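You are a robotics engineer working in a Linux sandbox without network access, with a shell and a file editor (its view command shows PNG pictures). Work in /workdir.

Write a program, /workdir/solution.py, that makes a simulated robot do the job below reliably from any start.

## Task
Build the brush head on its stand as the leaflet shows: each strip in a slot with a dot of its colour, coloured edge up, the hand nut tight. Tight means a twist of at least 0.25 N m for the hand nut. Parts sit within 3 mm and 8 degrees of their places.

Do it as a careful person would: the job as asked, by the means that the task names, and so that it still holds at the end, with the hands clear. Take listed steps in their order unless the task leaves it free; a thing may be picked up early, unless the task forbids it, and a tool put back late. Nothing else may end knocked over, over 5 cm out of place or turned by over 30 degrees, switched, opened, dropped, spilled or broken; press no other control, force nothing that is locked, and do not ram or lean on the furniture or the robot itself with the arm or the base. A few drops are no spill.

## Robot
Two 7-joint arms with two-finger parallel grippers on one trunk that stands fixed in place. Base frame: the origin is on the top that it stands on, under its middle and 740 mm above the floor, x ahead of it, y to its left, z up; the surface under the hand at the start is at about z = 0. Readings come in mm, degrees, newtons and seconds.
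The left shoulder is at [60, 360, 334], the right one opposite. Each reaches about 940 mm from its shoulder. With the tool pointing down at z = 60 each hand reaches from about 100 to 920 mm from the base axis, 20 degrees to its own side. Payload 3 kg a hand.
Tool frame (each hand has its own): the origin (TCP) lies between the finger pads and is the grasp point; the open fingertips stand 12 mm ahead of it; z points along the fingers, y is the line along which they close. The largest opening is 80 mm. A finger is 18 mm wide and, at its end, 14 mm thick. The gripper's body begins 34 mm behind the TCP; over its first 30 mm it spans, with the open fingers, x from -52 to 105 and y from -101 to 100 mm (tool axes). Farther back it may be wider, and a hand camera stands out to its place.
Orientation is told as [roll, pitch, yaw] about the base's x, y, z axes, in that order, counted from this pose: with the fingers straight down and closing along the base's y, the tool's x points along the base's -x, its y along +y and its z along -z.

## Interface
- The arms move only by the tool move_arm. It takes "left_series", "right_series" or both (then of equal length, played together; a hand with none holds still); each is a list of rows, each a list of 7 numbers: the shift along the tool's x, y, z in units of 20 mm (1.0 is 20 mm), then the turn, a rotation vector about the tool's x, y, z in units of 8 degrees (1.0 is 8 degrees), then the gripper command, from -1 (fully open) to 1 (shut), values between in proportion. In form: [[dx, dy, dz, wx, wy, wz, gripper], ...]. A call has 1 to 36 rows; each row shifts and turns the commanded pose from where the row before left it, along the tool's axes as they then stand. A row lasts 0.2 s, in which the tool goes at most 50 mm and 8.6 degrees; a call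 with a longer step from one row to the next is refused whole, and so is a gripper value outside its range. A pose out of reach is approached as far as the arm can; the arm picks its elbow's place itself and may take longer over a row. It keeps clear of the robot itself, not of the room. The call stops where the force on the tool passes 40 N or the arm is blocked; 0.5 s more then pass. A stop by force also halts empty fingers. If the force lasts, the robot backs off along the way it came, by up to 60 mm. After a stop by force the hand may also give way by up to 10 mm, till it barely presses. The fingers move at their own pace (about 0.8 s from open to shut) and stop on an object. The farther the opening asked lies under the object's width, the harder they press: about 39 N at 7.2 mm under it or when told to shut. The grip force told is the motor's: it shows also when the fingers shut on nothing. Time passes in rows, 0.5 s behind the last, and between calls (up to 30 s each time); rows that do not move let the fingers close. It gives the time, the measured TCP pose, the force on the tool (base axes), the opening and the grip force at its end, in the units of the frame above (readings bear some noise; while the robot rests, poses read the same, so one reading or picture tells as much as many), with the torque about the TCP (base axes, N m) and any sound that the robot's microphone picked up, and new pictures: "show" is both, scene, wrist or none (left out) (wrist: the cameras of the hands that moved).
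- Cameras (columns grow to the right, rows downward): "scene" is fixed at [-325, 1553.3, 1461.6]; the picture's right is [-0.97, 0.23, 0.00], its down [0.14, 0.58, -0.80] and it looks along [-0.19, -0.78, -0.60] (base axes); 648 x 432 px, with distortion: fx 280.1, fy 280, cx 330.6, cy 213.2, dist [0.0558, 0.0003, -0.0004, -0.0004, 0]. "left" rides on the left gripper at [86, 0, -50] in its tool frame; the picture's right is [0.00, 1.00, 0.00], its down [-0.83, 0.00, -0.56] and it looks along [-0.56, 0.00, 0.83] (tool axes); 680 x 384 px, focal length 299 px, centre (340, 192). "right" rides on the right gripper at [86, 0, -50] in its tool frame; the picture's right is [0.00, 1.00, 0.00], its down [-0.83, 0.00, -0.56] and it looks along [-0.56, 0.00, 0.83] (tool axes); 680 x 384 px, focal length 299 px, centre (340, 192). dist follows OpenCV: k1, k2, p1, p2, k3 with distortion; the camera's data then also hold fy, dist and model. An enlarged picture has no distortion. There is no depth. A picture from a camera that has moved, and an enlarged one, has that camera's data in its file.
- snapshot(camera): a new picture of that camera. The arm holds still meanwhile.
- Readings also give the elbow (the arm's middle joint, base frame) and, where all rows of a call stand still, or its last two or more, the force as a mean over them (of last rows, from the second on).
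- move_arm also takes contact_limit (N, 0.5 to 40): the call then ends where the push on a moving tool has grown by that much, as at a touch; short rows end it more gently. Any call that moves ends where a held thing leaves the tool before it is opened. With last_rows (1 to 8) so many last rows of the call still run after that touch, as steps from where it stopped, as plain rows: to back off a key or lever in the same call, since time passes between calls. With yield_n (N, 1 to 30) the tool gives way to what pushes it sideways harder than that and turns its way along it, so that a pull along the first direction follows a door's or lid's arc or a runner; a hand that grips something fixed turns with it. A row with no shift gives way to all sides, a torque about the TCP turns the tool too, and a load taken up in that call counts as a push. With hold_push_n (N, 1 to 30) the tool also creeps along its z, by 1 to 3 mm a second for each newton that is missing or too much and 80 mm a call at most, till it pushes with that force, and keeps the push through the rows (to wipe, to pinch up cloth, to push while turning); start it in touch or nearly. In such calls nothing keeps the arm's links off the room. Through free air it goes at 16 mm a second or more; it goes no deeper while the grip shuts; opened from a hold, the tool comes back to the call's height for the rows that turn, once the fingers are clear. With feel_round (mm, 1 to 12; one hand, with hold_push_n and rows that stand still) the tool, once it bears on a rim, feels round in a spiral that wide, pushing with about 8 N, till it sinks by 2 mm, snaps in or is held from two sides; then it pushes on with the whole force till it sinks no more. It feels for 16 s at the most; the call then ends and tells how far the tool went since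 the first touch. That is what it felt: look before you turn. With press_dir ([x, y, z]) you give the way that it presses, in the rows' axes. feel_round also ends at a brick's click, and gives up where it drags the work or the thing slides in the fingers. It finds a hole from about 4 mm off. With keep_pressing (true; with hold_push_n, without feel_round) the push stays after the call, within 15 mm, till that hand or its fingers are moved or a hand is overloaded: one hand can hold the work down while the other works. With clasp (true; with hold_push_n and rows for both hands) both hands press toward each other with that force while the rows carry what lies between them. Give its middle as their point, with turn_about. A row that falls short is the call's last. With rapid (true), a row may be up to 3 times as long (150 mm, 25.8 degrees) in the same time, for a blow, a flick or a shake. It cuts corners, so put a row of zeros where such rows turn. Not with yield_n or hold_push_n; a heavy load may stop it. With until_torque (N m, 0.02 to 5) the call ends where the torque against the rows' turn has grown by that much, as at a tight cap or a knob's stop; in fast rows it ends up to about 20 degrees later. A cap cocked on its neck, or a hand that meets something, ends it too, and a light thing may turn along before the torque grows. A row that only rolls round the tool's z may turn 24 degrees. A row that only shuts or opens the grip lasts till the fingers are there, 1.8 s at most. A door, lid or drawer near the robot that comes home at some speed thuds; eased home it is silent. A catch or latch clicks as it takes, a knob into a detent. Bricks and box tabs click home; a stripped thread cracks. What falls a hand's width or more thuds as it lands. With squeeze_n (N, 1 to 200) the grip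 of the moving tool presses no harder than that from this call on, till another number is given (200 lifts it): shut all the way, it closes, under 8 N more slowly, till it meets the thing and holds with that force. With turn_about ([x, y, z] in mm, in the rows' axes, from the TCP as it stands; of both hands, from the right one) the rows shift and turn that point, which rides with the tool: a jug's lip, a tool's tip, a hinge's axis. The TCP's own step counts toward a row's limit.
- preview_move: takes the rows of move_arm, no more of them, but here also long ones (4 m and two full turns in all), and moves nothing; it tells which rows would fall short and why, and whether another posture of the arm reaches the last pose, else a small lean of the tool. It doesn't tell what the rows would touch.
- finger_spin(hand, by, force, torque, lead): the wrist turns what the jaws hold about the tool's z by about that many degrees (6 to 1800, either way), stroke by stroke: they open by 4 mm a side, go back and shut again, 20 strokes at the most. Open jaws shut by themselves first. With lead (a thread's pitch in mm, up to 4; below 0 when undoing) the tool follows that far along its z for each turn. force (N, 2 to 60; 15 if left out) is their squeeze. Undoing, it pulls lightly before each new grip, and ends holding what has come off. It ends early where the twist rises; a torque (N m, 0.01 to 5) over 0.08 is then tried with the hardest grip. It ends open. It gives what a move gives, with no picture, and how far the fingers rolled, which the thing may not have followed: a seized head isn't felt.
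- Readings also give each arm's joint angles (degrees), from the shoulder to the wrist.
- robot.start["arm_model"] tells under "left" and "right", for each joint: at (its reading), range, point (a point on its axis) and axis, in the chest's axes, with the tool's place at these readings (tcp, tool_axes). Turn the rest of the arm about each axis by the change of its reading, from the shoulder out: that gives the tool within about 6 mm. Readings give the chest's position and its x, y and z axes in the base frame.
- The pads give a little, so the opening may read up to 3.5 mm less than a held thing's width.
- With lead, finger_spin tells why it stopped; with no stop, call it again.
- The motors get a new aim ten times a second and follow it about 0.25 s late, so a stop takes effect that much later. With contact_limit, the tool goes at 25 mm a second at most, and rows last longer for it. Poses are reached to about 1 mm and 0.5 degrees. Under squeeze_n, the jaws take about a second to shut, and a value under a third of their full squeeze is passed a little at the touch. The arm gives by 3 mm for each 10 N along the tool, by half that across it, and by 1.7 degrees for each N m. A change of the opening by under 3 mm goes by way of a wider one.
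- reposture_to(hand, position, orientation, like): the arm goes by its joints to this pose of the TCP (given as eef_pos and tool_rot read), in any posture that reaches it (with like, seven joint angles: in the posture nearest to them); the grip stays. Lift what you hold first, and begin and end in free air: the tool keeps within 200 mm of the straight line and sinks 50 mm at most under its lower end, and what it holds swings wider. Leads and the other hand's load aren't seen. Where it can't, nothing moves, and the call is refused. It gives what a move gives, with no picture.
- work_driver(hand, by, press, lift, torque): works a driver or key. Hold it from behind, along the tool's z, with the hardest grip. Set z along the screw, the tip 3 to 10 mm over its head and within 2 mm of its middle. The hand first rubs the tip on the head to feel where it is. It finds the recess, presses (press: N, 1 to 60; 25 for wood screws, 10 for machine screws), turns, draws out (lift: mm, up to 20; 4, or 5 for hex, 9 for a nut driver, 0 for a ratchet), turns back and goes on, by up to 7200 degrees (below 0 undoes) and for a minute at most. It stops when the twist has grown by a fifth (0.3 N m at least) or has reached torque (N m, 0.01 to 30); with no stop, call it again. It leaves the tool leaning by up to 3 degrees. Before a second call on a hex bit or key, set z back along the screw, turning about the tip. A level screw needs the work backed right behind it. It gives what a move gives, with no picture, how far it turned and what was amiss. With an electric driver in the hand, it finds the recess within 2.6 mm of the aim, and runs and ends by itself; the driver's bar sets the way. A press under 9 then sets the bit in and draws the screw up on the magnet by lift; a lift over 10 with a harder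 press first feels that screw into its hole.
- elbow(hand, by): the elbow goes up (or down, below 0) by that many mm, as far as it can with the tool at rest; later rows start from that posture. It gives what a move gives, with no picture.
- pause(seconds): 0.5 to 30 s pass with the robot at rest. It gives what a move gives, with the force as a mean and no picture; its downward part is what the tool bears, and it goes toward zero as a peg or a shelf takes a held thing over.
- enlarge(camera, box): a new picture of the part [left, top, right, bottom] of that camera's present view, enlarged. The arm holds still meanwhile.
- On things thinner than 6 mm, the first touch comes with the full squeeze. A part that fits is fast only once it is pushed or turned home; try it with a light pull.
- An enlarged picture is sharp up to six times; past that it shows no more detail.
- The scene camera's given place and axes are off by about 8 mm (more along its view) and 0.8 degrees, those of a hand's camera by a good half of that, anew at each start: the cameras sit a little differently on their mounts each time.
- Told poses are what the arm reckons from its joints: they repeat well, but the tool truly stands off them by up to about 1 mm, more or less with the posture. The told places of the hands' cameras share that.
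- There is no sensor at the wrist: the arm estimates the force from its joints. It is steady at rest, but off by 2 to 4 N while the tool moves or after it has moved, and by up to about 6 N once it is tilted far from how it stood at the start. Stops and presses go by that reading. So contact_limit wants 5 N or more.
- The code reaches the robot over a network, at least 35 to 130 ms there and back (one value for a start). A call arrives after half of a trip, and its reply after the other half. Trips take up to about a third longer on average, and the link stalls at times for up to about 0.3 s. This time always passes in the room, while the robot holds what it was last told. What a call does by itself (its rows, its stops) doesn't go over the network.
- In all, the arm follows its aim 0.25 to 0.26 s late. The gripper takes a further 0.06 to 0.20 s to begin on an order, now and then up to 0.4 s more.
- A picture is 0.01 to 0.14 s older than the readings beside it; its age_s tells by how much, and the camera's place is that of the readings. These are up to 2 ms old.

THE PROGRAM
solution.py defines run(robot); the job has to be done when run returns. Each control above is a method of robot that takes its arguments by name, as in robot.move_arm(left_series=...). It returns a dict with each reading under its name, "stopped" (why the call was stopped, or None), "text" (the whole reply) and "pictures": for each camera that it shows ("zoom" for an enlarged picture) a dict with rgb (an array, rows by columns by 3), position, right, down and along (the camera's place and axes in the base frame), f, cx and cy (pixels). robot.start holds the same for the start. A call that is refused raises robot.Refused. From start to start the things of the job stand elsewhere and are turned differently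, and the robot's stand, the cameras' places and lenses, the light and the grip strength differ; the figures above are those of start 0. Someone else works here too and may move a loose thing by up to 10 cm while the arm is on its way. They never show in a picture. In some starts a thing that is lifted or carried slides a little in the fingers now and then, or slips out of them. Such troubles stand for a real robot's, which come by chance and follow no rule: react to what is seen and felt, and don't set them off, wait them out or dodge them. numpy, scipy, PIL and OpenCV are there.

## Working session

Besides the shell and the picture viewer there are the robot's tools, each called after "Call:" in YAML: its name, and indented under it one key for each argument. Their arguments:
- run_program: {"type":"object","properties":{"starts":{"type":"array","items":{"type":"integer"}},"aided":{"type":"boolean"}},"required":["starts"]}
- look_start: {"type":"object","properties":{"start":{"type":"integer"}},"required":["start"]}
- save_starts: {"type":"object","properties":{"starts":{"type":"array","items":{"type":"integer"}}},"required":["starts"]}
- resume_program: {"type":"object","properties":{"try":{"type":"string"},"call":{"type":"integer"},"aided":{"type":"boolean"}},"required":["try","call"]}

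Start 0 reads:
t: 0.0
left_eef_pos: [512.3, 434.5, 291.9]
left_tool_rot: [-0.1, 0.0, 0.2]
left_force: [0.0, 0.0, 0.0]
left_ft_torque: [0.0, 0.0, 0.0]
left_opening: 80.0
left_gripper_force: 0.1
left_joint angles: [-10.3, -12.4, 0.9, 138.8, 0.3, 53.7, -9.4]
left_elbow: [73.1, 360.9, 660.1]
right_eef_pos: [556.2, -62.6, 319.4]
right_tool_rot: [0.0, 0.0, 0.1]
right_force: [0.0, 0.0, 0.0]
right_ft_torque: [0.0, 0.0, 0.0]
right_opening: 80.0
right_gripper_force: 0.1
right_joint angles: [25.5, 5.9, 5.6, 113.1, -0.7, 61.1, 31.3]
right_elbow: [160.0, -304.1, 640.0]
chest position: [0.0, -0.2, 333.9]
chest axes: [[1.0, 0.0004, 0.0], [-0.0004, 1.0, 0.0], [0.0, 0.0, 1.0]]
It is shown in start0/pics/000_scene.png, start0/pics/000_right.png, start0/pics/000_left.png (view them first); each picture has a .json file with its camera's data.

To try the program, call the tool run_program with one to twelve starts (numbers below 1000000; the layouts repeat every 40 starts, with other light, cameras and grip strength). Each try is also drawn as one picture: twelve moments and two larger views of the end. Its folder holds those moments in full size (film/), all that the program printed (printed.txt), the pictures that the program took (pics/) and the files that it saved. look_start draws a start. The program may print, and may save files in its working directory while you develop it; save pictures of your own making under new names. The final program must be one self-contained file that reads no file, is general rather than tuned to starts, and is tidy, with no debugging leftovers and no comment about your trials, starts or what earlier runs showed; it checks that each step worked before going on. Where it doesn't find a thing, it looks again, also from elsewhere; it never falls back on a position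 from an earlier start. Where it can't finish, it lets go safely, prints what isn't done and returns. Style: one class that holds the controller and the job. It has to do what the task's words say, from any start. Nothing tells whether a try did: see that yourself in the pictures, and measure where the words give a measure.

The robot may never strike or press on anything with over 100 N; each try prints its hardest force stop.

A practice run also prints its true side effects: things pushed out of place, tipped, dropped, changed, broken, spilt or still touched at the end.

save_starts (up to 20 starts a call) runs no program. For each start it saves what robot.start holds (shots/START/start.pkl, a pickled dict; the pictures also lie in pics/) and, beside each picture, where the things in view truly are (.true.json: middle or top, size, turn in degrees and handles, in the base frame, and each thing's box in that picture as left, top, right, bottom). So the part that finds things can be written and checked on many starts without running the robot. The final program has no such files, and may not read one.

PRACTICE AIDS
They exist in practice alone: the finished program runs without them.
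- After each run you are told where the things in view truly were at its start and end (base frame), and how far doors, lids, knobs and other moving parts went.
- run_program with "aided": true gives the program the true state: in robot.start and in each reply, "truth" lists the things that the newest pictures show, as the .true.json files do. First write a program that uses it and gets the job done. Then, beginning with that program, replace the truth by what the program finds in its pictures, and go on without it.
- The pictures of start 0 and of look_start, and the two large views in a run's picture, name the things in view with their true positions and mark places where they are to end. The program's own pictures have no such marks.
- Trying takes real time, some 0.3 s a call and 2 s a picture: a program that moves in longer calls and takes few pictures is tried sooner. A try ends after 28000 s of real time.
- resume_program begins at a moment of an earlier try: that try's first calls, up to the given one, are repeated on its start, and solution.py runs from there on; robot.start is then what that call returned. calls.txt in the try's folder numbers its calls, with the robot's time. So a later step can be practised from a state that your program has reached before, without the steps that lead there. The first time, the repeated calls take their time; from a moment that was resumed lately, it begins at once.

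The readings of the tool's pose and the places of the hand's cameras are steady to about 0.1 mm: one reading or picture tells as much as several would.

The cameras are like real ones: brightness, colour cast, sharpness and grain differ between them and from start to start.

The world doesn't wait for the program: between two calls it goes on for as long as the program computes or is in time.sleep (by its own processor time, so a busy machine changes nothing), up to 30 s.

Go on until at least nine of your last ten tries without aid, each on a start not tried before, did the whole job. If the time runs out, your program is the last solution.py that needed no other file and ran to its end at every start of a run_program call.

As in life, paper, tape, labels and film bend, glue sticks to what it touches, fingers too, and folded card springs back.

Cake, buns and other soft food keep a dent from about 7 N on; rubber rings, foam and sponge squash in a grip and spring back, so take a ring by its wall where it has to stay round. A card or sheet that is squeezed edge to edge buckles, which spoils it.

```bash
cd /workdir; ls -laR . | head -50; for f in start0/pics/*.json; do echo $f; cat $f; echo; done; nproc; free -g; python3 -c "import cv2, scipy, numpy; print(cv2.__version__, scipy.__version__, numpy.__version__)"
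```

```text
.:
total 16
drwxr-xr-x  4 agent agent 4096 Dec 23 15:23 .
drwxr-xr-x 22 root  root  4096 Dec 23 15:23 ..
drwxr-xr-x  2 agent agent 4096 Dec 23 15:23 pics
drwxr-xr-x  3 agent agent 4096 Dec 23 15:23 start0

./pics:
total 8
drwxr-xr-x 2 agent agent 4096 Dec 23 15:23 .
drwxr-xr-x 4 agent agent 4096 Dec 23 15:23 ..

./start0:
total 12
drwxr-xr-x 3 agent agent 4096 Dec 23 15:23 .
drwxr-xr-x 4 agent agent 4096 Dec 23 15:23 ..
drwxr-xr-x 2 agent agent 4096 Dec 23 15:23 pics

./start0/pics:
total 1152
drwxr-xr-x 2 agent agent   4096 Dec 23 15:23 .
drwxr-xr-x 3 agent agent   4096 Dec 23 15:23 ..
-rw-r--r-- 1 agent agent    193 Jan  1  1970 000_left.json
-rw-r--r-- 1 agent agent 376591 Jan  1  1970 000_left.png
-rw-r--r-- 1 agent agent    192 Jan  1  1970 000_right.json
-rw-r--r-- 1 agent agent 387949 Jan  1  1970 000_right.png
-rw-r--r-- 1 agent agent    277 Jan  1  1970 000_scene.json
-rw-r--r-- 1 agent agent 391024 Jan  1  1970 000_scene.png
start0/pics/000_left.json
{"position": [426.6, 434.5, 343.3], "right": [-0.0052, 1.0, -0.0016], "down": [0.8271, 0.0052, 0.5621], "along": [0.5621, 0.0016, -0.8271], "f": 299.0, "cx": 340.0, "cy": 192.0, "age_s": 0.033}
start0/pics/000_right.json
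{"position": [469.9, -62.6, 370.0], "right": [-0.003, 1.0, -0.0006], "down": [0.8266, 0.0028, 0.5627], "along": [0.5627, 0.0012, -0.8266], "f": 299.0, "cx": 340.0, "cy": 192.0, "age_s": 0.035}
start0/pics/000_scene.json
{"position": [-325.0, 1553.3, 1461.6], "right": [-0.9728, 0.2318, 0.0], "down": [0.1387, 0.5819, -0.8014], "along": [-0.1858, -0.7795, -0.5982], "f": 280.1, "cx": 330.6, "cy": 213.2, "fy": 280.0, "dist": [0.0558, 0.0003, -0.0004, -0.0004, 0], "model": "radial", "age_s": 0.041}
2
               total        used        free      shared  buff/cache   available
Mem:               3           0           3           0           0           3
Swap:              0           0           0
4.12.0 1.16.1 2.3.5
```

View /workdir/start0/pics/000_scene.png

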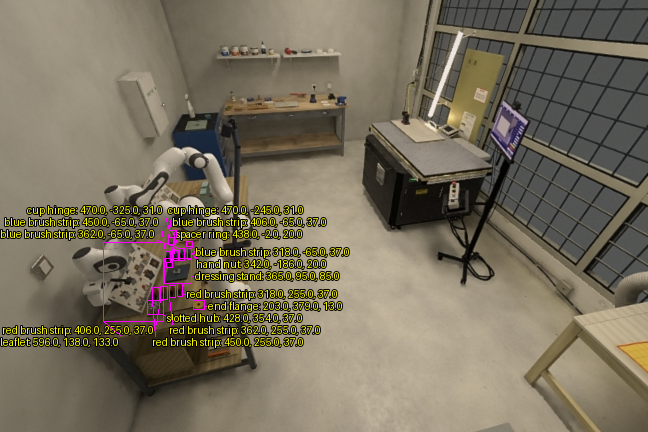

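View /workdir/start0/pics/000_right.png

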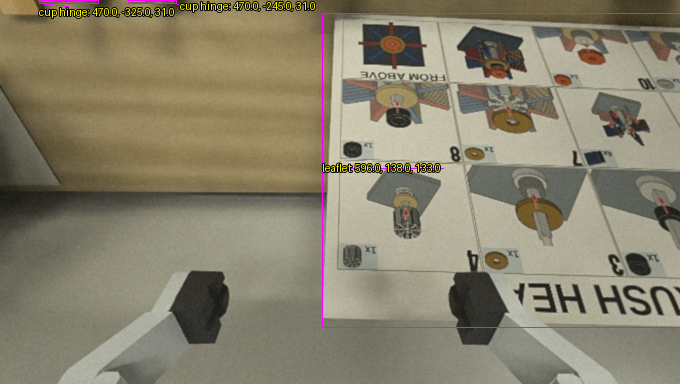

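View /workdir/start0/pics/000_left.png

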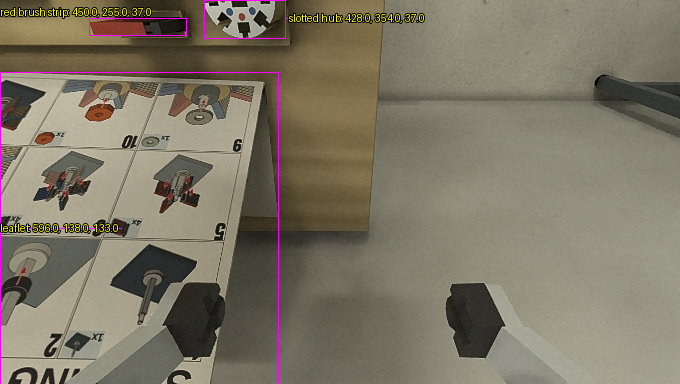

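Call:
save_starts:
  starts: [0,1,2,3,4,5,6,7,8,9,10,11,12,13,14,15,16,17,18,19]

```text
shots/0: start.pkl, pics/000_scene.true.json, pics/000_right.true.json, pics/000_left.true.json
shots/1: start.pkl, pics/000_scene.true.json, pics/000_right.true.json, pics/000_left.true.json
shots/2: start.pkl, pics/000_scene.true.json, pics/000_right.true.json, pics/000_left.true.json
shots/3: start.pkl, pics/000_scene.true.json, pics/000_right.true.json, pics/000_left.true.json
shots/4: start.pkl, pics/000_scene.true.json, pics/000_right.true.json, pics/000_left.true.json
shots/5: start.pkl, pics/000_scene.true.json, pics/000_right.true.json, pics/000_left.true.json
shots/6: start.pkl, pics/000_scene.true.json, pics/000_right.true.json, pics/000_left.true.json
shots/7: start.pkl, pics/000_scene.true.json, pics/000_right.true.json, pics/000_left.true.json
shots/8: start.pkl, pics/000_scene.true.json, pics/000_right.true.json, pics/000_left.true.json
shots/9: start.pkl, pics/000_scene.true.json, pics/000_right.true.json, pics/000_left.true.json
shots/10: start.pkl, pics/000_scene.true.json, pics/000_right.true.json, pics/000_left.true.json
shots/11: start.pkl, pics/000_scene.true.json, pics/000_right.true.json, pics/000_left.true.json
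shots/12: start.pkl, pics/000_scene.true.json, pics/000_right.true.json, pics/000_left.true.json
shots/13: start.pkl, pics/000_scene.true.json, pics/000_right.true.json, pics/000_left.true.json
shots/14: start.pkl, pics/000_scene.true.json, pics/000_right.true.json, pics/000_left.true.json
shots/15: start.pkl, pics/000_scene.true.json, pics/000_right.true.json, pics/000_left.true.json
shots/16: start.pkl, pics/000_scene.true.json, pics/000_right.true.json, pics/000_left.true.json
shots/17: start.pkl, pics/000_scene.true.json, pics/000_right.true.json, pics/000_left.true.json
shots/18: start.pkl, pics/000_scene.true.json, pics/000_right.true.json, pics/000_left.true.json
shots/19: start.pkl, pics/000_scene.true.json, pics/000_right.true.json, pics/000_left.true.json
```

Call:
look_start:
  start: 1

```text
t: 0.0
left_eef_pos: [554.3, 379.3, 257.0]
left_tool_rot: [0.0, 0.0, 0.0]
left_force: [0.0, 0.0, 0.0]
left_ft_torque: [0.0, 0.0, 0.0]
left_opening: 80.0
left_gripper_force: 0.0
left_joint angles: [-0.6, -3.5, -1.6, 134.6, -0.1, 48.9, -2.1]
left_elbow: [123.0, 363.0, 653.9]
right_eef_pos: [513.5, -161.0, 305.5]
right_tool_rot: [0.0, 0.0, 0.0]
right_force: [0.0, 0.0, 0.0]
right_ft_torque: [0.0, 0.0, 0.0]
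right_opening: 80.0
right_gripper_force: 0.0
right_joint angles: [19.0, -7.2, 4.6, 131.0, 0.7, 56.2, 23.1]
right_elbow: [96.9, -340.0, 657.9]
chest position: [0.1, 0.0, 334.1]
chest axes: [[1.0, 0.0, 0.0], [0.0, 1.0, 0.0], [0.0, 0.0, 1.0]]
pictures: runs/002_start1/pics/000_scene.png, runs/002_start1/pics/000_right.png, runs/002_start1/pics/000_left.png
```

```bash
cd /workdir; cat shots/0/pics/000_scene.true.json; echo; cat shots/0/pics/000_left.true.json; python3 -c "
import pickle
d=pickle.load(open('shots/0/start.pkl','rb'))
for k,v in d.items():
    if k!='pictures': print(k, v)
for k,v in d['pictures'].items(): print(k, {a:b for a,b in v.items() if a!='rgb'})
"
```

```text
{"time_s": 0.0, "things": [{"name": "slotted hub", "centre": [428.0, 354.0, 37.0], "size": [58.0, 58.0, 50.0], "yaw": 92.0, "tilt": 0, "foot_top_z": [12.0, 62.0], "box": [147, 300, 163, 314]}, {"name": "end flange", "centre": [203.0, 379.0, 13.0], "size": [56.0, 53.0, 8.0], "yaw": 176.0, "tilt": 20, "foot_top_z": [0.0, 27.0], "box": [193, 300, 204, 309]}, {"name": "spacer ring", "centre": [438.0, -2.0, 20.0], "size": [32.0, 30.0, 16.0], "yaw": -108.0, "tilt": 0, "foot_top_z": [12.0, 28.0], "box": [166, 262, 172, 267]}, {"name": "red brush strip", "centre": [318.0, 255.0, 37.0], "size": [58.0, 9.0, 49.0], "yaw": -90.0, "tilt": 0, "foot_top_z": [12.0, 61.0], "box": [177, 283, 182, 296]}, {"name": "blue brush strip", "centre": [318.0, -65.0, 37.0], "size": [58.0, 9.0, 49.0], "yaw": -90.0, "tilt": 0, "foot_top_z": [12.0, 61.0], "box": [187, 248, 191, 259]}, {"name": "red brush strip", "centre": [362.0, 255.0, 37.0], "size": [58.0, 9.0, 49.0], "yaw": -90.0, "tilt": 0, "foot_top_z": [12.0, 61.0], "box": [169, 285, 175, 297]}, {"name": "blue brush strip", "centre": [362.0, -65.0, 37.0], "size": [58.0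, 9.0, 49.0], "yaw": -90.0, "tilt": 0, "foot_top_z": [12.0, 61.0], "box": [179, 248, 184, 260]}, {"name": "red brush strip", "centre": [406.0, 255.0, 37.0], "size": [58.0, 9.0, 49.0], "yaw": -90.0, "tilt": 0, "foot_top_z": [12.0, 61.0], "box": [160, 286, 167, 299]}, {"name": "blue brush strip", "centre": [406.0, -65.0, 37.0], "size": [58.0, 9.0, 49.0], "yaw": -90.0, "tilt": 0, "foot_top_z": [12.0, 61.0], "box": [172, 250, 178, 260]}, {"name": "red brush strip", "centre": [450.0, 255.0, 37.0], "size": [58.0, 9.0, 49.0], "yaw": -90.0, "tilt": 0, "foot_top_z": [12.0, 61.0], "box": [152, 287, 159, 300]}, {"name": "blue brush strip", "centre": [450.0, -65.0, 37.0], "size": [58.0, 9.0, 49.0], "yaw": -90.0, "tilt": 0, "foot_top_z": [12.0, 61.0], "box": [165, 251, 170, 262]}, {"name": "hand nut", "centre": [342.0, -186.0, 20.0], "size": [40.0, 38.0, 16.0], "yaw": 133.0, "tilt": 0, "foot_top_z": [12.0, 28.0], "box": [186, 241, 192, 246]}, {"name": "leaflet", "centre": [596.0, 138.0, 133.0], "size": [420.0, 193.0, 265.0], "yaw": -92.0, "tilt": 0, "foot_top_z": [0.0, 265.0], "box": [103, 242, 163, 321]}, {"name": "cup hinge", "centre": [470.0, -245.0, 31.0], "size": [50.0, 28.0, 62.0], "yaw": -90.0, "tilt": 0, "foot_top_z": [0.0, 62.0], "box": [168, 237, 174, 244]}, {"name": "dressing stand", "centre": [365.0, 95.0, 85.0], "size": [130.0, 130.0, 146.0], "yaw": -90.0, "tilt": 0, "foot_top_z": [12.0, 158.0], "box": [164, 258, 191, 283]}, {"name": "cup hinge", "centre": [470.0, -325.0, 31.0], "size": [50.0, 28.0, 62.0], "yaw": -90.0, "tilt": 0, "foot_top_z": [0.0, 62.0], "box": [169, 230, 176, 237]}]}
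{"time_s": 0.0, "things": [{"name": "slotted hub", "centre": [428.0, 354.0, 37.0], "size": [58.0, 58.0, 50.0], "yaw": 92.0, "tilt": 0, "foot_top_z": [12.0, 62.0], "box": [204, 0, 285, 38]}, {"name": "end flange", "centre": [203.0, 379.0, 13.0], "size": [56.0, 53.0, 8.0], "yaw": 176.0, "tilt": 20, "foot_top_z": [0.0, 27.0]}, {"name": "spacer ring", "centre": [438.0, -2.0, 20.0], "size": [32.0, 30.0, 16.0], "yaw": -108.0, "tilt": 0, "foot_top_z": [12.0, 28.0]}, {"name": "red brush strip", "centre": [318.0, 255.0, 37.0], "size": [58.0, 9.0, 49.0], "yaw": -90.0, "tilt": 0, "foot_top_z": [12.0, 61.0]}, {"name": "blue brush strip", "centre": [318.0, -65.0, 37.0], "size": [58.0, 9.0, 49.0], "yaw": -90.0, "tilt": 0, "foot_top_z": [12.0, 61.0]}, {"name": "red brush strip", "centre": [362.0, 255.0, 37.0], "size": [58.0, 9.0, 49.0], "yaw": -90.0, "tilt": 0, "foot_top_z": [12.0, 61.0]}, {"name": "blue brush strip", "centre": [362.0, -65.0, 37.0], "size": [58.0, 9.0, 49.0], "yaw": -90.0, "tilt": 0, "foot_top_z": [12.0, 61.0]}, {"name": "red brush strip", "centre": [406.0, 255.0, 37.0], "size": [58.0, 9.0, 49.0], "yaw": -90.0, "tilt": 0, "foot_top_z": [12.0, 61.0]}, {"name": "blue brush strip", "centre": [406.0, -65.0, 37.0], "size": [58.0, 9.0, 49.0], "yaw": -90.0, "tilt": 0, "foot_top_z": [12.0, 61.0]}, {"name": "red brush strip", "centre": [450.0, 255.0, 37.0], "size": [58.0, 9.0, 49.0], "yaw": -90.0, "tilt": 0, "foot_top_z": [12.0, 61.0], "box": [89, 18, 186, 35]}, {"name": "blue brush strip", "centre": [450.0, -65.0, 37.0], "size": [58.0, 9.0, 49.0], "yaw": -90.0, "tilt": 0, "foot_top_z": [12.0, 61.0]}, {"name": "hand nut", "centre": [342.0, -186.0, 20.0], "size": [40.0, 38.0, 16.0], "yaw": 133.0, "tilt": 0, "foot_top_z": [12.0, 28.0]}, {"name": "leaflet", "centre": [596.0, 138.0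, 133.0], "size": [420.0, 193.0, 265.0], "yaw": -92.0, "tilt": 0, "foot_top_z": [0.0, 265.0], "box": [0, 72, 278, 384]}, {"name": "cup hinge", "centre": [470.0, -245.0, 31.0], "size": [50.0, 28.0, 62.0], "yaw": -90.0, "tilt": 0, "foot_top_z": [0.0, 62.0]}, {"name": "dressing stand", "centre": [365.0, 95.0, 85.0], "size": [130.0, 130.0, 146.0], "yaw": -90.0, "tilt": 0, "foot_top_z": [12.0, 158.0]}, {"name": "cup hinge", "centre": [470.0, -325.0, 31.0], "size": [50.0, 28.0, 62.0], "yaw": -90.0, "tilt": 0, "foot_top_z": [0.0, 62.0]}]}stopped None
text t: 0.0
left_eef_pos: [512.3, 434.5, 291.9]
left_tool_rot: [-0.1, 0.0, 0.2]
left_force: [0.0, 0.0, 0.0]
left_ft_torque: [0.0, 0.0, 0.0]
left_opening: 80.0
left_gripper_force: 0.1
left_joint angles: [-10.3, -12.4, 0.9, 138.8, 0.3, 53.7, -9.4]
left_elbow: [73.1, 360.9, 660.1]
right_eef_pos: [556.2, -62.6, 319.4]
right_tool_rot: [0.0, 0.0, 0.1]
right_force: [0.0, 0.0, 0.0]
right_ft_torque: [0.0, 0.0, 0.0]
right_opening: 80.0
right_gripper_force: 0.1
right_joint angles: [25.5, 5.9, 5.6, 113.1, -0.7, 61.1, 31.3]
right_elbow: [160.0, -304.1, 640.0]
chest position: [0.0, -0.2, 333.9]
chest axes: [[1.0, 0.0004, 0.0], [-0.0004, 1.0, 0.0], [0.0, 0.0, 1.0]]
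t 0.0
left_eef_pos [512.3, 434.5, 291.9]
left_tool_rot [-0.1, 0.0, 0.2]
left_force [0.0, 0.0, 0.0]
left_ft_torque [0.0, 0.0, 0.0]
left_opening 80.0
left_gripper_force 0.1
left_joint angles [-10.3, -12.4, 0.9, 138.8, 0.3, 53.7, -9.4]
left_elbow [73.1, 360.9, 660.1]
right_eef_pos [556.2, -62.6, 319.4]
right_tool_rot [0.0, 0.0, 0.1]
right_force [0.0, 0.0, 0.0]
right_ft_torque [0.0, 0.0, 0.0]
right_opening 80.0
right_gripper_force 0.1
right_joint angles [25.5, 5.9, 5.6, 113.1, -0.7, 61.1, 31.3]
right_elbow [160.0, -304.1, 640.0]
chest position [0.0, -0.2, 333.9]
chest axes [[1.0, 0.0004, 0.0], [-0.0004, 1.0, 0.0], [0.0, 0.0, 1.0]]
arm_model {'left': {'at': [-10.27, -12.39, 0.87, 138.76, 0.3, 53.67, -9.44], 'range': [[-164.0, 164.0], [-99.0, 99.0], [-164.0, 164.0], [6.0, 174.0], [-164.0, 164.0], [-33.0, 179.0], [-209.0, 119.0]], 'point': [[60.0, 360.0, 0.0], [60.0, 360.0, 0.0], [-6.7, 347.9, 308.7], [72.8, 361.0, 326.4], [426.0, 420.2, 165.1], [426.0, 420.2, 165.1], [512.7, 434.7, 58.0]], 'axis': [[0.0, 0.0, -1.0], [-0.1783, 0.984, 0.0], [0.2111, 0.0383, -0.9767], [-0.1637, 0.9865, 0.0033], [-0.794, -0.1337, 0.593], [-0.1668, 0.986, -0.001], [0.0006, 0.0011, 1.0]], 'slides': [False, False, False, False, False, False, False], 'tcp': [512.6, 434.6, -42.0], 'tool_axes': [[-1.0, -0.0028, 0.0006], [-0.0028, 1.0, -0.0011], [-0.0006, -0.0011, -1.0]]}, 'right': {'at': [25.51, 5.9, 5.57, 113.06, -0.67, 61.07, 31.34], 'range': [[-164.0, 164.0], [-99.0, 99.0], [-164.0, 164.0], [6.0, 174.0], [-164.0, 164.0], [-33.0, 179.0], [-209.0, 119.0]], 'point': [[60.0, -360.0, 0.0], [60.0, -360.0, 0.0], [89.3, -346.0, 314.4], [159.6, -303.6, 305.9], [481.1, -108.7, 192.3], [481.1, -108.7, 192.3], [556.2, -62.9, 85.3]], 'axis': [[0.0, 0.0, 1.0], [-0.4306, 0.9025, 0.0], [0.0928, 0.0443, 0.9947], [-0.5158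, 0.8566, 0.01], [0.7473, 0.4556, -0.4838], [-0.5207, 0.8538, -0.0002], [0.0, -0.0003, -1.0]], 'slides': [False, False, False, False, False, False, False], 'tcp': [556.2, -62.9, -14.7], 'tool_axes': [[-1.0, -0.0006, 0.0], [-0.0006, 1.0, -0.0003], [0.0, -0.0003, -1.0]]}}
scene {'position': array([-325. , 1553.3, 1461.6]), 'right': array([-0.9728,  0.2318,  0.    ]), 'down': array([ 0.1387,  0.5819, -0.8014]), 'along': array([-0.1858, -0.7795, -0.5982]), 'f': 280.1, 'cx': 330.6, 'cy': 213.2, 'fy': 280.0, 'dist': array([ 0.0558,  0.0003, -0.0004, -0.0004,  0.    ]), 'model': 'radial', 'age_s': 0.041}
right {'position': array([469.9, -62.6, 370. ]), 'right': array([-3.e-03,  1.e+00, -6.e-04]), 'down': array([0.8266, 0.0028, 0.5627]), 'along': array([ 0.5627,  0.0012, -0.8266]), 'f': 299.0, 'cx': 340.0, 'cy': 192.0, 'age_s': 0.035}
left {'position': array([426.6, 434.5, 343.3]), 'right': array([-0.0052,  1.    , -0.0016]), 'down': array([0.8271, 0.0052, 0.5621]), 'along': array([ 0.5621,  0.0016, -0.8271]), 'f': 299.0, 'cx': 340.0, 'cy': 192.0, 'age_s': 0.033}
```

View /workdir/runs/002_start1/pics/000_scene.png

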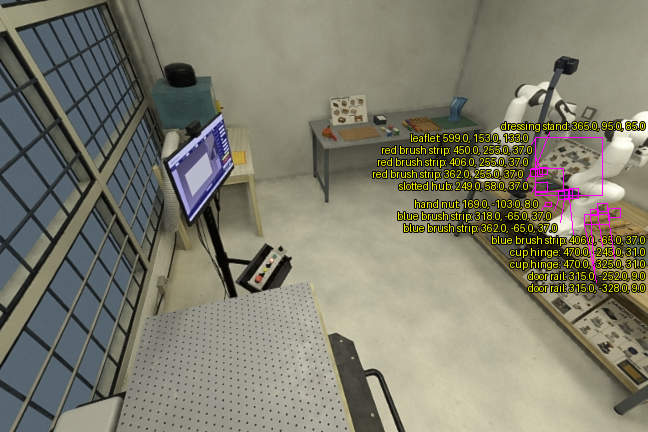

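Call:
save_starts:
  starts: [20,21,22,23,24,25,26,27,28,29,30,31,32,33,34,35,36,37,38,39]

```text
shots/20: start.pkl, pics/000_scene.true.json, pics/000_right.true.json, pics/000_left.true.json
shots/21: start.pkl, pics/000_scene.true.json, pics/000_right.true.json, pics/000_left.true.json
shots/22: start.pkl, pics/000_scene.true.json, pics/000_right.true.json, pics/000_left.true.json
shots/23: start.pkl, pics/000_scene.true.json, pics/000_right.true.json, pics/000_left.true.json
shots/24: start.pkl, pics/000_scene.true.json, pics/000_right.true.json, pics/000_left.true.json
shots/25: start.pkl, pics/000_scene.true.json, pics/000_right.true.json, pics/000_left.true.json
shots/26: start.pkl, pics/000_scene.true.json, pics/000_right.true.json, pics/000_left.true.json
shots/27: start.pkl, pics/000_scene.true.json, pics/000_right.true.json, pics/000_left.true.json
shots/28: start.pkl, pics/000_scene.true.json, pics/000_right.true.json, pics/000_left.true.json
shots/29: start.pkl, pics/000_scene.true.json, pics/000_right.true.json, pics/000_left.true.json
shots/30: start.pkl, pics/000_scene.true.json, pics/000_right.true.json, pics/000_left.true.json
shots/31: start.pkl, pics/000_scene.true.json, pics/000_right.true.json, pics/000_left.true.json
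shots/32: start.pkl, pics/000_scene.true.json, pics/000_right.true.json, pics/000_left.true.json
shots/33: start.pkl, pics/000_scene.true.json, pics/000_right.true.json, pics/000_left.true.json
shots/34: start.pkl, pics/000_scene.true.json, pics/000_right.true.json, pics/000_left.true.json
shots/35: start.pkl, pics/000_scene.true.json, pics/000_right.true.json, pics/000_left.true.json
shots/36: start.pkl, pics/000_scene.true.json, pics/000_right.true.json, pics/000_left.true.json
shots/37: start.pkl, pics/000_scene.true.json, pics/000_right.true.json, pics/000_left.true.json
shots/38: start.pkl, pics/000_scene.true.json, pics/000_right.true.json, pics/000_left.true.json
shots/39: start.pkl, pics/000_scene.true.json, pics/000_right.true.json, pics/000_left.true.json
```

```bash
cd /workdir; cat > tab.py <<'E'
import json,pickle,sys
for s in range(int(sys.argv[1]),int(sys.argv[2])):
    seen={}
    for c in ['scene','left','right']:
        try: d=json.load(open(f'shots/{s}/pics/000_{c}.true.json'))
        except Exception as e: continue
        for t in d['things']:
            seen[(t['name'],tuple(t['centre']))]=t
    st=pickle.load(open(f'shots/{s}/start.pkl','rb'))
    print('== start',s, st['left_eef_pos'], st['right_eef_pos'], st['chest position'])
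    strips={}
    for k,t in sorted(seen.items()):
        if 'strip' in k[0]:
            strips.setdefault(k[0][:4],[]).append((*map(int,t['centre']),int(t['yaw']),t['tilt']))
        elif 'hinge' in k[0]: pass
        else: print('  ',k[0],list(map(int,t['centre'])),list(map(int,t['size'])),t['yaw'],t['tilt'],t['foot_top_z'])
    for k,v in strips.items(): print('  ',k,v)
E
python3 tab.py 0 12
```

```text
== start 0 [512.3, 434.5, 291.9] [556.2, -62.6, 319.4] [0.0, -0.2, 333.9]
   dressing stand [365, 95, 85] [130, 130, 146] -90.0 0 [12.0, 158.0]
   end flange [203, 379, 13] [56, 53, 8] 176.0 20 [0.0, 27.0]
   hand nut [342, -186, 20] [40, 38, 16] 133.0 0 [12.0, 28.0]
   leaflet [596, 138, 133] [420, 193, 265] -92.0 0 [0.0, 265.0]
   slotted hub [428, 354, 37] [58, 58, 50] 92.0 0 [12.0, 62.0]
   spacer ring [438, -2, 20] [32, 30, 16] -108.0 0 [12.0, 28.0]
   blue [(318, -65, 37, -90, 0), (362, -65, 37, -90, 0), (406, -65, 37, -90, 0), (450, -65, 37, -90, 0)]
   red  [(318, 255, 37, -90, 0), (362, 255, 37, -90, 0), (406, 255, 37, -90, 0), (450, 255, 37, -90, 0)]
== start 1 [554.3, 379.3, 257.0] [513.5, -161.0, 305.5] [0.1, 0.0, 334.1]
   door rail [315, -328, 9] [200, 46, 18] 0.0 0 [0.0, 18.0]
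   door rail [315, -252, 9] [200, 46, 18] 0.0 0 [0.0, 18.0]
   dressing stand [365, 95, 85] [130, 130, 146] -90.0 0 [12.0, 158.0]
   hand nut [169, -103, 8] [40, 38, 16] 161.0 0 [0.0, 16.0]
   leaflet [599, 153, 133] [420, 193, 265] -90.0 0 [0.0, 265.0]
   slotted hub [249, 58, 37] [58, 58, 50] -84.0 0 [12.0, 62.0]
   spacer ring [461, 29, 20] [32, 30, 16] 79.0 0 [12.0, 28.0]
   blue [(318, -65, 37, -90, 0), (362, -65, 37, -90, 0), (406, -65, 37, -90, 0), (450, -65, 37, -90, 0)]
   red  [(362, 255, 37, -90, 0), (406, 255, 37, -90, 0), (450, 255, 37, -90, 0)]
== start 2 [567.1, 360.4, 273.5] [658.4, -138.3, 323.5] [-0.1, 0.1, 334.1]
   end flange [407, -195, 16] [56, 53, 8] 162.0 0 [12.0, 20.0]
   end flange [407, 349, 12] [56, 53, 8] -15.0 17 [-1.0, 26.0]
   hand nut [152, -134, 8] [40, 38, 16] 156.0 0 [0.0, 16.0]
   leaflet [611, 84, 133] [420, 193, 265] -89.0 0 [0.0, 265.0]
   slotted hub [232, 363, 31] [58, 58, 50] 44.0 13 [-3.0, 65.0]
   spacer ring [193, 49, 8] [32, 30, 16] 144.0 0 [0.0, 16.0]
   spacer ring [491, -49, 15] [32, 30, 16] -99.0 90 [-5.0, 35.0]
   thick washer [250, 90, 22] [30, 29, 4] -90.0 0 [20.0, 24.0]
   blue [(318, -115, 37, -90, 0), (362, -115, 37, -90, 0), (406, -115, 37, -90, 0), (450, -115, 37, -90, 0)]
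   red  [(318, 205, 37, -90, 0), (362, 205, 37, -90, 0), (406, 205, 37, -90, 0), (450, 205, 37, -90, 0)]
== start 3 [370.0, 441.5, 265.4] [551.2, 70.3, 288.3] [-0.1, 0.0, 334.0]
   brush head kit board [340, 195, 12] [580, 260, 24] -90.0 0 [0.0, 24.0]
   dressing stand [365, 195, 85] [130, 130, 146] -90.0 0 [12.0, 158.0]
   end flange [246, 162, 16] [56, 53, 8] 23.0 0 [12.0, 20.0]
   leaflet [604, 177, 133] [420, 193, 265] -92.0 0 [0.0, 265.0]
   slotted hub [439, 510, 31] [58, 58, 50] 178.0 14 [0.0, 63.0]
   spacer ring [258, 287, 20] [32, 30, 16] 17.0 0 [12.0, 28.0]
   spacer ring [284, 474, 20] [32, 30, 16] 136.0 0 [12.0, 28.0]
   blue [(318, 35, 37, -90, 0), (362, 35, 37, -90, 0), (406, 35, 37, -90, 0), (450, 35, 37, -90, 0)]
   red  [(318, 355, 37, -90, 0), (362, 355, 37, -90, 0), (406, 355, 37, -90, 0), (450, 355, 37, -90, 0)]
== start 4 [521.4, 423.7, 316.7] [562.0, -100.3, 286.8] [0.0, -0.0, 334.1]
   end flange [141, -157, 4] [56, 53, 8] -19.0 0 [0.0, 8.0]
   end flange [311, 368, 16] [56, 53, 8] -123.0 0 [12.0, 20.0]
   hand nut [266, -116, 20] [40, 38, 16] -86.0 0 [12.0, 28.0]
   leaflet [597, 200, 133] [420, 193, 265] -89.0 0 [0.0, 265.0]
   slotted hub [154, 178, 25] [58, 58, 50] -50.0 0 [0.0, 50.0]
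   spacer ring [202, -14, 16] [32, 30, 16] -66.0 37 [-3.0, 35.0]
   blue [(318, -65, 37, -90, 0), (362, -65, 37, -90, 0), (406, -65, 37, -90, 0), (450, -65, 37, -90, 0)]
   red  [(318, 255, 37, -90, 0), (362, 255, 37, -90, 0), (406, 255, 37, -90, 0), (450, 255, 37, -90, 0)]
== start 5 [491.5, 330.6, 286.0] [657.8, -137.4, 331.1] [0.0, 0.1, 334.1]
   end flange [98, -5, 4] [56, 53, 8] -167.0 0 [0.0, 8.0]
   end flange [455, 296, 16] [56, 53, 8] 155.0 0 [12.0, 20.0]
   hand nut [163, 117, 8] [40, 38, 16] 52.0 0 [0.0, 16.0]
   leaflet [610, 45, 133] [420, 193, 265] -90.0 0 [0.0, 265.0]
   slotted hub [243, 349, 34] [58, 58, 50] 75.0 21 [-2.0, 69.0]
   spacer ring [192, -30, 8] [32, 30, 16] -141.0 0 [0.0, 16.0]
   spacer ring [344, 332, 20] [32, 30, 16] -160.0 0 [12.0, 28.0]
   thick washer [250, 90, 22] [30, 29, 4] -90.0 0 [20.0, 24.0]
   blue [(318, -115, 37, -90, 0), (362, -115, 37, -90, 0), (406, -115, 37, -90, 0), (450, -115, 37, -90, 0)]
   red  [(318, 205, 37, -90, 0), (362, 205, 37, -90, 0), (406, 205, 37, -90, 0), (450, 205, 37, -90, 0)]
== start 6 [427.8, 417.9, 361.5] [682.9, -150.1, 356.9] [-0.0, -0.0, 334.0]
   end flange [112, 196, 4] [56, 53, 8] 147.0 0 [0.0, 8.0]
   end flange [454, -157, 16] [56, 53, 8] 119.0 0 [12.0, 20.0]
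   leaflet [610, 95, 133] [420, 193, 265] -90.0 0 [0.0, 265.0]
   slotted hub [349, 414, 31] [58, 58, 50] 125.0 13 [-3.0, 64.0]
   spacer ring [478, 52, 16] [32, 30, 16] -118.0 38 [-4.0, 35.0]
   blue [(318, -65, 37, -90, 0), (362, -65, 37, -90, 0), (406, -65, 37, -90, 0), (450, -65, 37, -90, 0)]
   red  [(318, 255, 37, -90, 0), (362, 255, 37, -90, 0), (406, 255, 37, -90, 0), (450, 255, 37, -90, 0)]
== start 7 [446.6, 469.4, 366.4] [543.2, -1.0, 356.7] [-0.0, 0.1, 334.0]
   brush head kit board [340, 95, 12] [580, 260, 24] -90.0 0 [0.0, 24.0]
   dressing stand [365, 95, 85] [130, 130, 146] -90.0 0 [12.0, 158.0]
   end flange [232, 71, 16] [56, 53, 8] 36.0 0 [12.0, 20.0]
   end flange [311, -137, 16] [56, 53, 8] -88.0 0 [12.0, 20.0]
   leaflet [606, 61, 133] [420, 193, 265] -91.0 0 [0.0, 265.0]
   slotted hub [335, 412, 31] [58, 58, 50] -35.0 14 [-3.0, 65.0]
   blue [(318, -65, 37, -90, 0), (362, -65, 37, -90, 0), (406, -65, 37, -90, 0)]
   red  [(318, 255, 37, -90, 0), (362, 255, 37, -90, 0), (406, 255, 37, -90, 0), (450, 255, 37, -90, 0)]
== start 8 [561.8, 341.7, 260.7] [615.3, -113.9, 278.8] [0.1, -0.0, 334.0]
   brush head kit board [340, 95, 12] [580, 260, 24] -90.0 0 [0.0, 24.0]
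   dressing stand [365, 95, 85] [130, 130, 146] -90.0 0 [12.0, 158.0]
   end flange [211, 313, 16] [56, 53, 8] -117.0 0 [12.0, 20.0]
   hand nut [212, -186, 20] [40, 38, 16] 126.0 0 [12.0, 28.0]
   leaflet [610, 163, 133] [420, 193, 265] -88.0 0 [0.0, 265.0]
   slotted hub [262, 416, 25] [58, 58, 50] -28.0 0 [0.0, 50.0]
   blue [(318, -65, 37, -90, 0), (362, -65, 37, -90, 0), (406, -65, 37, -90, 0)]
   red  [(318, 255, 37, -90, 0), (450, 255, 37, -90, 0)]
== start 9 [485.4, 464.7, 344.4] [537.7, 19.6, 350.1] [-0.0, 0.1, 334.0]
   brush head kit board [290, 145, 12] [580, 260, 24] -90.0 0 [0.0, 24.0]
   dressing stand [315, 145, 85] [130, 130, 146] -90.0 0 [12.0, 158.0]
   end flange [101, -79, 4] [56, 53, 8] -97.0 0 [0.0, 8.0]
   end flange [142, 252, 11] [56, 53, 8] 3.0 15 [0.0, 23.0]
   leaflet [545, 132, 133] [420, 193, 265] -90.0 0 [0.0, 265.0]
   slotted hub [364, 432, 37] [58, 58, 50] -136.0 0 [12.0, 62.0]
   blue [(268, -15, 37, -90, 0), (312, -15, 37, -90, 0), (356, -15, 37, -90, 0), (400, -15, 37, -90, 0)]
   red  [(268, 305, 37, -90, 0), (312, 305, 37, -90, 0), (356, 305, 37, -90, 0)]
== start 10 [533.9, 262.8, 313.2] [618.5, -209.5, 274.1] [-0.2, 0.2, 333.9]
   end flange [129, -105, 4] [56, 53, 8] 87.0 0 [0.0, 8.0]
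   end flange [445, 288, 16] [56, 53, 8] 52.0 0 [12.0, 20.0]
   hand nut [275, -195, 20] [40, 38, 16] 18.0 0 [12.0, 28.0]
   slotted hub [155, 32, 25] [58, 58, 50] -84.0 0 [0.0, 50.0]
   spacer ring [154, 149, 8] [32, 30, 16] 40.0 0 [0.0, 16.0]
   spacer ring [185, 245, 8] [32, 30, 16] -80.0 0 [0.0, 16.0]
   thick washer [250, 90, 22] [30, 29, 4] -90.0 0 [20.0, 24.0]
   blue [(318, -115, 37, -90, 0), (362, -115, 37, -90, 0), (406, -115, 37, -90, 0), (450, -115, 37, -90, 0)]
   red  [(318, 205, 37, -90, 0), (362, 205, 37, -90, 0), (406, 205, 37, -90, 0), (450, 205, 37, -90, 0)]
== start 11 [427.9, 448.2, 334.0] [517.4, 37.7, 309.1] [0.1, -0.0, 334.1]
   end flange [224, 176, 16] [56, 53, 8] -23.0 0 [12.0, 20.0]
   end flange [263, 427, 16] [56, 53, 8] 152.0 0 [12.0, 20.0]
   hand nut [371, -35, 20] [40, 38, 16] -100.0 0 [12.0, 28.0]
   leaflet [603, 236, 133] [420, 193, 265] -87.0 0 [0.0, 265.0]
   slotted hub [368, 473, 37] [58, 58, 50] -56.0 0 [12.0, 62.0]
   spacer ring [189, -11, 8] [32, 30, 16] 111.0 0 [0.0, 16.0]
   thick washer [250, 240, 22] [30, 29, 4] -90.0 0 [20.0, 24.0]
   blue [(318, 35, 37, -90, 0), (362, 35, 37, -90, 0), (406, 35, 37, -90, 0), (450, 35, 37, -90, 0)]
   red  [(318, 355, 37, -90, 0), (362, 355, 37, -90, 0), (406, 355, 37, -90, 0), (450, 355, 37, -90, 0)]
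```

```bash
cd /workdir; cat > tab2.py <<'E'
import json,pickle,sys
names={}
for s in range(40):
    seen={}
    for c in ['scene','left','right']:
        d=json.load(open(f'shots/{s}/pics/000_{c}.true.json'))
        for t in d['things']:
            seen[(t['name'],tuple(t['centre']))]=t
    red=[t['centre'] for k,t in seen.items() if k[0].startswith('red b')]
    blue=[t['centre'] for k,t in seen.items() if k[0].startswith('blue b')]
    out=[]
    for k,t in sorted(seen.items()):
        names[k[0]]=names.get(k[0],0)+1
        if k[0] in('end flange','hand nut','slotted hub','spacer ring','thick washer','leaflet'):
            if s>=12: out.append(f"{k[0].split()[-1][:4]}({t['centre'][0]:.0f},{t['centre'][1]:.0f},{t['centre'][2]:.0f}"+(f" T{t['tilt']})" if t['tilt'] else ')'))
    if s>=12: print(s,'R',min(red) if red else None,'B',min(blue) if blue else None,' '.join(out))
print(names)
E
python3 tab2.py
```

```text
12 R [318.0, 255.0, 37.0] B [318.0, -65.0, 37.0] flan(76,125,4) flan(297,-157,16) nut(257,250,20) hub(486,367,33 T18) ring(151,-31,8) ring(202,-127,16 T38) wash(250,140,22)
13 R [318.0, 355.0, 37.0] B [318.0, 35.0, 37.0] flan(252,502,11 T16) nut(176,282,8) leaf(601,158,133) hub(350,450,37) ring(431,478,20)
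14 R [318.0, 255.0, 37.0] B [318.0, -65.0, 37.0] flan(229,286,16) flan(254,-84,16) nut(194,195,10 T17) leaf(610,98,133) hub(448,398,34 T21) ring(211,-8,20) ring(227,64,20) wash(250,140,22)
15 R [318.0, 255.0, 37.0] B [318.0, -65.0, 37.0] flan(116,101,4) flan(254,52,16) nut(170,-129,8) leaf(608,136,133) hub(375,406,32 T16) ring(244,250,20) ring(279,-169,20) wash(250,140,22)
16 R [318.0, 255.0, 37.0] B [318.0, -65.0, 37.0] flan(203,-47,14 T21) flan(237,372,16) nut(211,204,20) leaf(611,119,133) hub(163,109,25) ring(240,-204,15 T35) ring(438,332,20) wash(250,140,22)
17 R [318.0, 255.0, 37.0] B [318.0, -65.0, 37.0] flan(162,220,4) leaf(613,115,133) hub(362,382,37)
18 R [318.0, 205.0, 37.0] B [318.0, -115.0, 37.0] flan(102,-7,4) flan(264,-206,16) nut(195,63,10 T17) hub(273,366,31 T13) ring(163,273,8) ring(173,-124,8) wash(250,90,22)
19 R [318.0, 205.0, 37.0] B [318.0, -115.0, 37.0] flan(332,-235,16) flan(518,356,4) nut(195,-219,10 T17) leaf(608,43,133) hub(393,293,37) ring(187,92,8) ring(307,295,20) wash(250,90,22)
20 R [318.0, 255.0, 37.0] B [318.0, -65.0, 37.0] flan(180,39,4) flan(271,343,16) nut(361,-145,20) leaf(603,168,133) hub(321,443,25) ring(251,-184,20) ring(266,71,20) wash(250,140,22)
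21 R [318.0, 255.0, 37.0] B [318.0, -65.0, 37.0] flan(102,132,4) flan(205,69,14 T23) nut(256,-179,20) leaf(603,40,133) hub(219,319,37) ring(181,-102,8) ring(429,361,20) wash(250,140,22)
22 R [318.0, 255.0, 37.0] B [318.0, -65.0, 37.0] flan(227,-202,13 T21) flan(430,396,13 T18) nut(176,113,8) leaf(610,95,133) hub(305,431,25) ring(157,235,8) ring(491,117,15 T90) wash(250,140,22)
23 R [318.0, 555.0, 37.0] B [318.0, 235.0, 37.0] flan(164,461,4) flan(387,666,16) nut(170,543,8) hub(193,673,33 T18) ring(193,299,8) ring(279,556,20) wash(250,440,22)
24 R [268.0, 205.0, 37.0] B [268.0, -115.0, 37.0] flan(88,66,4) flan(250,339,15 T23) nut(133,-67,8) hub(131,154,25) ring(101,-139,8) ring(364,281,20) wash(200,90,22)
25 R [362.0, 255.0, 37.0] B [318.0, -65.0, 37.0] flan(96,-4,4) leaf(605,69,133) hub(445,366,37) ring(246,-99,20) ring(462,68,20)
26 R [318.0, 255.0, 37.0] B [318.0, -65.0, 37.0] flan(113,123,4) flan(346,380,16) nut(478,157,15 T41) leaf(610,95,133) hub(436,402,33 T18) ring(151,-105,8) ring(194,281,14 T25) wash(250,140,22)
27 R [318.0, 305.0, 37.0] B [318.0, -15.0, 37.0] flan(243,67,16) flan(422,-123,16) nut(175,276,8) leaf(610,145,133) hub(355,494,25) ring(416,410,20) ring(479,137,16 T37) wash(250,190,22)
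28 R [318.0, 305.0, 37.0] B [318.0, -15.0, 37.0] flan(156,82,4) flan(221,-148,15 T24) nut(259,-46,20) leaf(597,148,133) hub(248,323,37) ring(175,257,8) ring(178,-46,8) wash(250,190,22)
29 R [268.0, 305.0, 37.0] B [268.0, -15.0, 37.0] flan(223,-125,16) flan(265,477,4) nut(139,45,8) leaf(554,130,133) hub(365,468,31 T12) ring(135,-115,8) wash(200,190,22)
30 R [318.0, 205.0, 37.0] B [318.0, -115.0, 37.0] flan(326,-199,16) flan(394,376,4) nut(328,-54,20) leaf(611,43,133) hub(255,328,37) ring(326,282,20) ring(395,-211,20) wash(250,90,22)
31 R [362.0, 255.0, 37.0] B [318.0, -65.0, 37.0] flan(453,358,16) leaf(591,91,133) hub(310,411,31 T14)
32 R [318.0, 355.0, 37.0] B [318.0, 35.0, 37.0] flan(199,436,13 T18) nut(370,-72,20) leaf(603,183,133) hub(435,476,37) ring(254,151,20) ring(279,356,20)
33 R [318.0, 255.0, 37.0] B [318.0, -65.0, 37.0] flan(212,-164,16) flan(283,431,4) nut(398,-171,20) leaf(595,78,133) hub(387,442,25) ring(230,60,20) ring(488,350,8) wash(250,140,22)
34 R [318.0, 205.0, 37.0] B [318.0, -115.0, 37.0] flan(136,-81,4) flan(180,195,4) nut(176,-174,8) hub(325,367,25) ring(394,-194,20) ring(416,366,8) wash(250,90,22)
35 R [318.0, 255.0, 37.0] B [318.0, -65.0, 37.0] flan(130,191,4) flan(358,-182,16) nut(250,288,20) leaf(588,112,133) hub(400,402,33 T18) ring(159,72,8) ring(171,340,8) wash(250,140,22)
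36 R [406.0, 255.0, 37.0] B [318.0, -65.0, 37.0] flan(201,4,13 T20) flan(400,345,16) nut(257,-182,20) leaf(605,87,133) hub(401,434,25)
37 R [318.0, 255.0, 37.0] B [318.0, -65.0, 37.0] flan(221,320,16) flan(249,-150,16) nut(154,-64,8) hub(313,338,37) ring(203,15,16 T39) ring(356,-179,20) wash(250,140,22)
38 R [318.0, 255.0, 37.0] B [318.0, -65.0, 37.0] flan(190,370,11 T15) flan(292,-183,16) nut(166,115,8) leaf(613,95,133) hub(381,353,37) ring(217,-75,20) ring(236,61,20) wash(250,140,22)
39 R [318.0, 655.0, 37.0] B [318.0, 335.0, 37.0] flan(124,675,4) flan(151,474,4) nut(395,234,20) hub(424,749,37) ring(238,746,20) wash(250,540,22)
{'blue brush strip': 155, 'cup hinge': 29, 'dressing stand': 12, 'end flange': 70, 'hand nut': 33, 'leaflet': 32, 'red brush strip': 150, 'slotted hub': 40, 'spacer ring': 60, 'door rail': 3, 'thick washer': 26, 'brush head kit board': 8, 'plain stile': 1, 'corner peg': 1}
```

```bash
mkdir -p /workdir/dev; cd /workdir; cat > dev/base.py <<'E'
import numpy as np, cv2, pickle
from scipy.spatial.transform import Rotation as Rot
R0=np.diag([-1.,1,-1])
def rpy(r,p,y): return Rot.from_euler('xyz',[r,p,y],degrees=True).as_matrix()@R0
class B:
    def __init__(s,robot):
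        s.r=robot; s.last=robot.start; s.g={'left':-1,'right':-1}; s.n=0
    def pose(s,h):
        return np.array(s.last[h+'_eef_pos'],float), rpy(*s.last[h+'_tool_rot'])
    def rows(s,h,p,R,step=40,g=None,n=None):
        p0,Ra=s.pose(h)
        if g is not None: s.g[h]=g
        p=np.array(p,float)
        rv=Rot.from_matrix(Ra.T@R).as_rotvec()
        if n is None: n=int(max(1,np.ceil(np.linalg.norm(p-p0)/step),np.ceil(np.degrees(np.linalg.norm(rv))/8)))
        out=[];Rc=Ra
        for i in range(n):
            d=Rc.T@(p-p0)/n
            out.append([*(d/20),*(np.degrees(rv)/n/8),s.g[h]])
            Rc=Rc@Rot.from_rotvec(rv/n).as_matrix()
        return [[float(x) for x in r] for r in out]
    def go(s,h,p,R,step=40,g=None,**k):
        rows=s.rows(h,p,R,step,g)
        for i in range(0,len(rows),36):
            s.last=s.r.move_arm(**{h+'_series':rows[i:i+36]},**k)
            if s.last['stopped']: break
        print('go',h,np.round(p,1),'->',s.last[h+'_eef_pos'],s.last[h+'_tool_rot'],s.last[h+'_force'],s.last[h+'_opening'],s.last['stopped'],s.last['t'],s.last[h+'_joint angles'])
        return s.last
    def snap(s,h,name):
        o=s.r.snapshot(camera=h); pic=o['pictures'][h]
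        pickle.dump((pic,s.last),open(name+'.pkl','wb')); return pic
    def zoom(s,h,box,name):
        o=s.r.enlarge(camera=h,box=box); pic=o['pictures']['zoom']
        print({k:(v if k!='rgb' else v.shape) for k,v in pic.items()})
        pickle.dump((pic,s.last),open(name+'.pkl','wb')); return pic
E
cat dev/base.py > solution.py; cat >> solution.py <<'E'
def run(robot):
    b=B(robot)
    b.go('left',[512,434,380],rpy(0,0,0))
    b.go('right',[556,-62,380],rpy(0,0,0))
    b.go('right',[300,-200,380],rpy(0,0,0))
    b.go('left',[400,140,330],rpy(0,-20,0))
    b.snap('left','a')
    for i,box in enumerate([[100,0,340,136],[340,0,580,136],[100,120,340,256],[340,120,580,256]]):
        b.zoom('left',box,'z%d'%i)
    b.go('left',[300,140,330],rpy(0,25,0))
    b.snap('left','b')
    b.go('left',[300,330,260],rpy(0,25,0))
    b.snap('left','c')
    b.go('right',[300,-100,260],rpy(0,25,0))
    b.snap('right','d')
    print(b.last['text'])
    print(robot.snapshot(camera='scene').keys())
E
```

```text
(no output)
```

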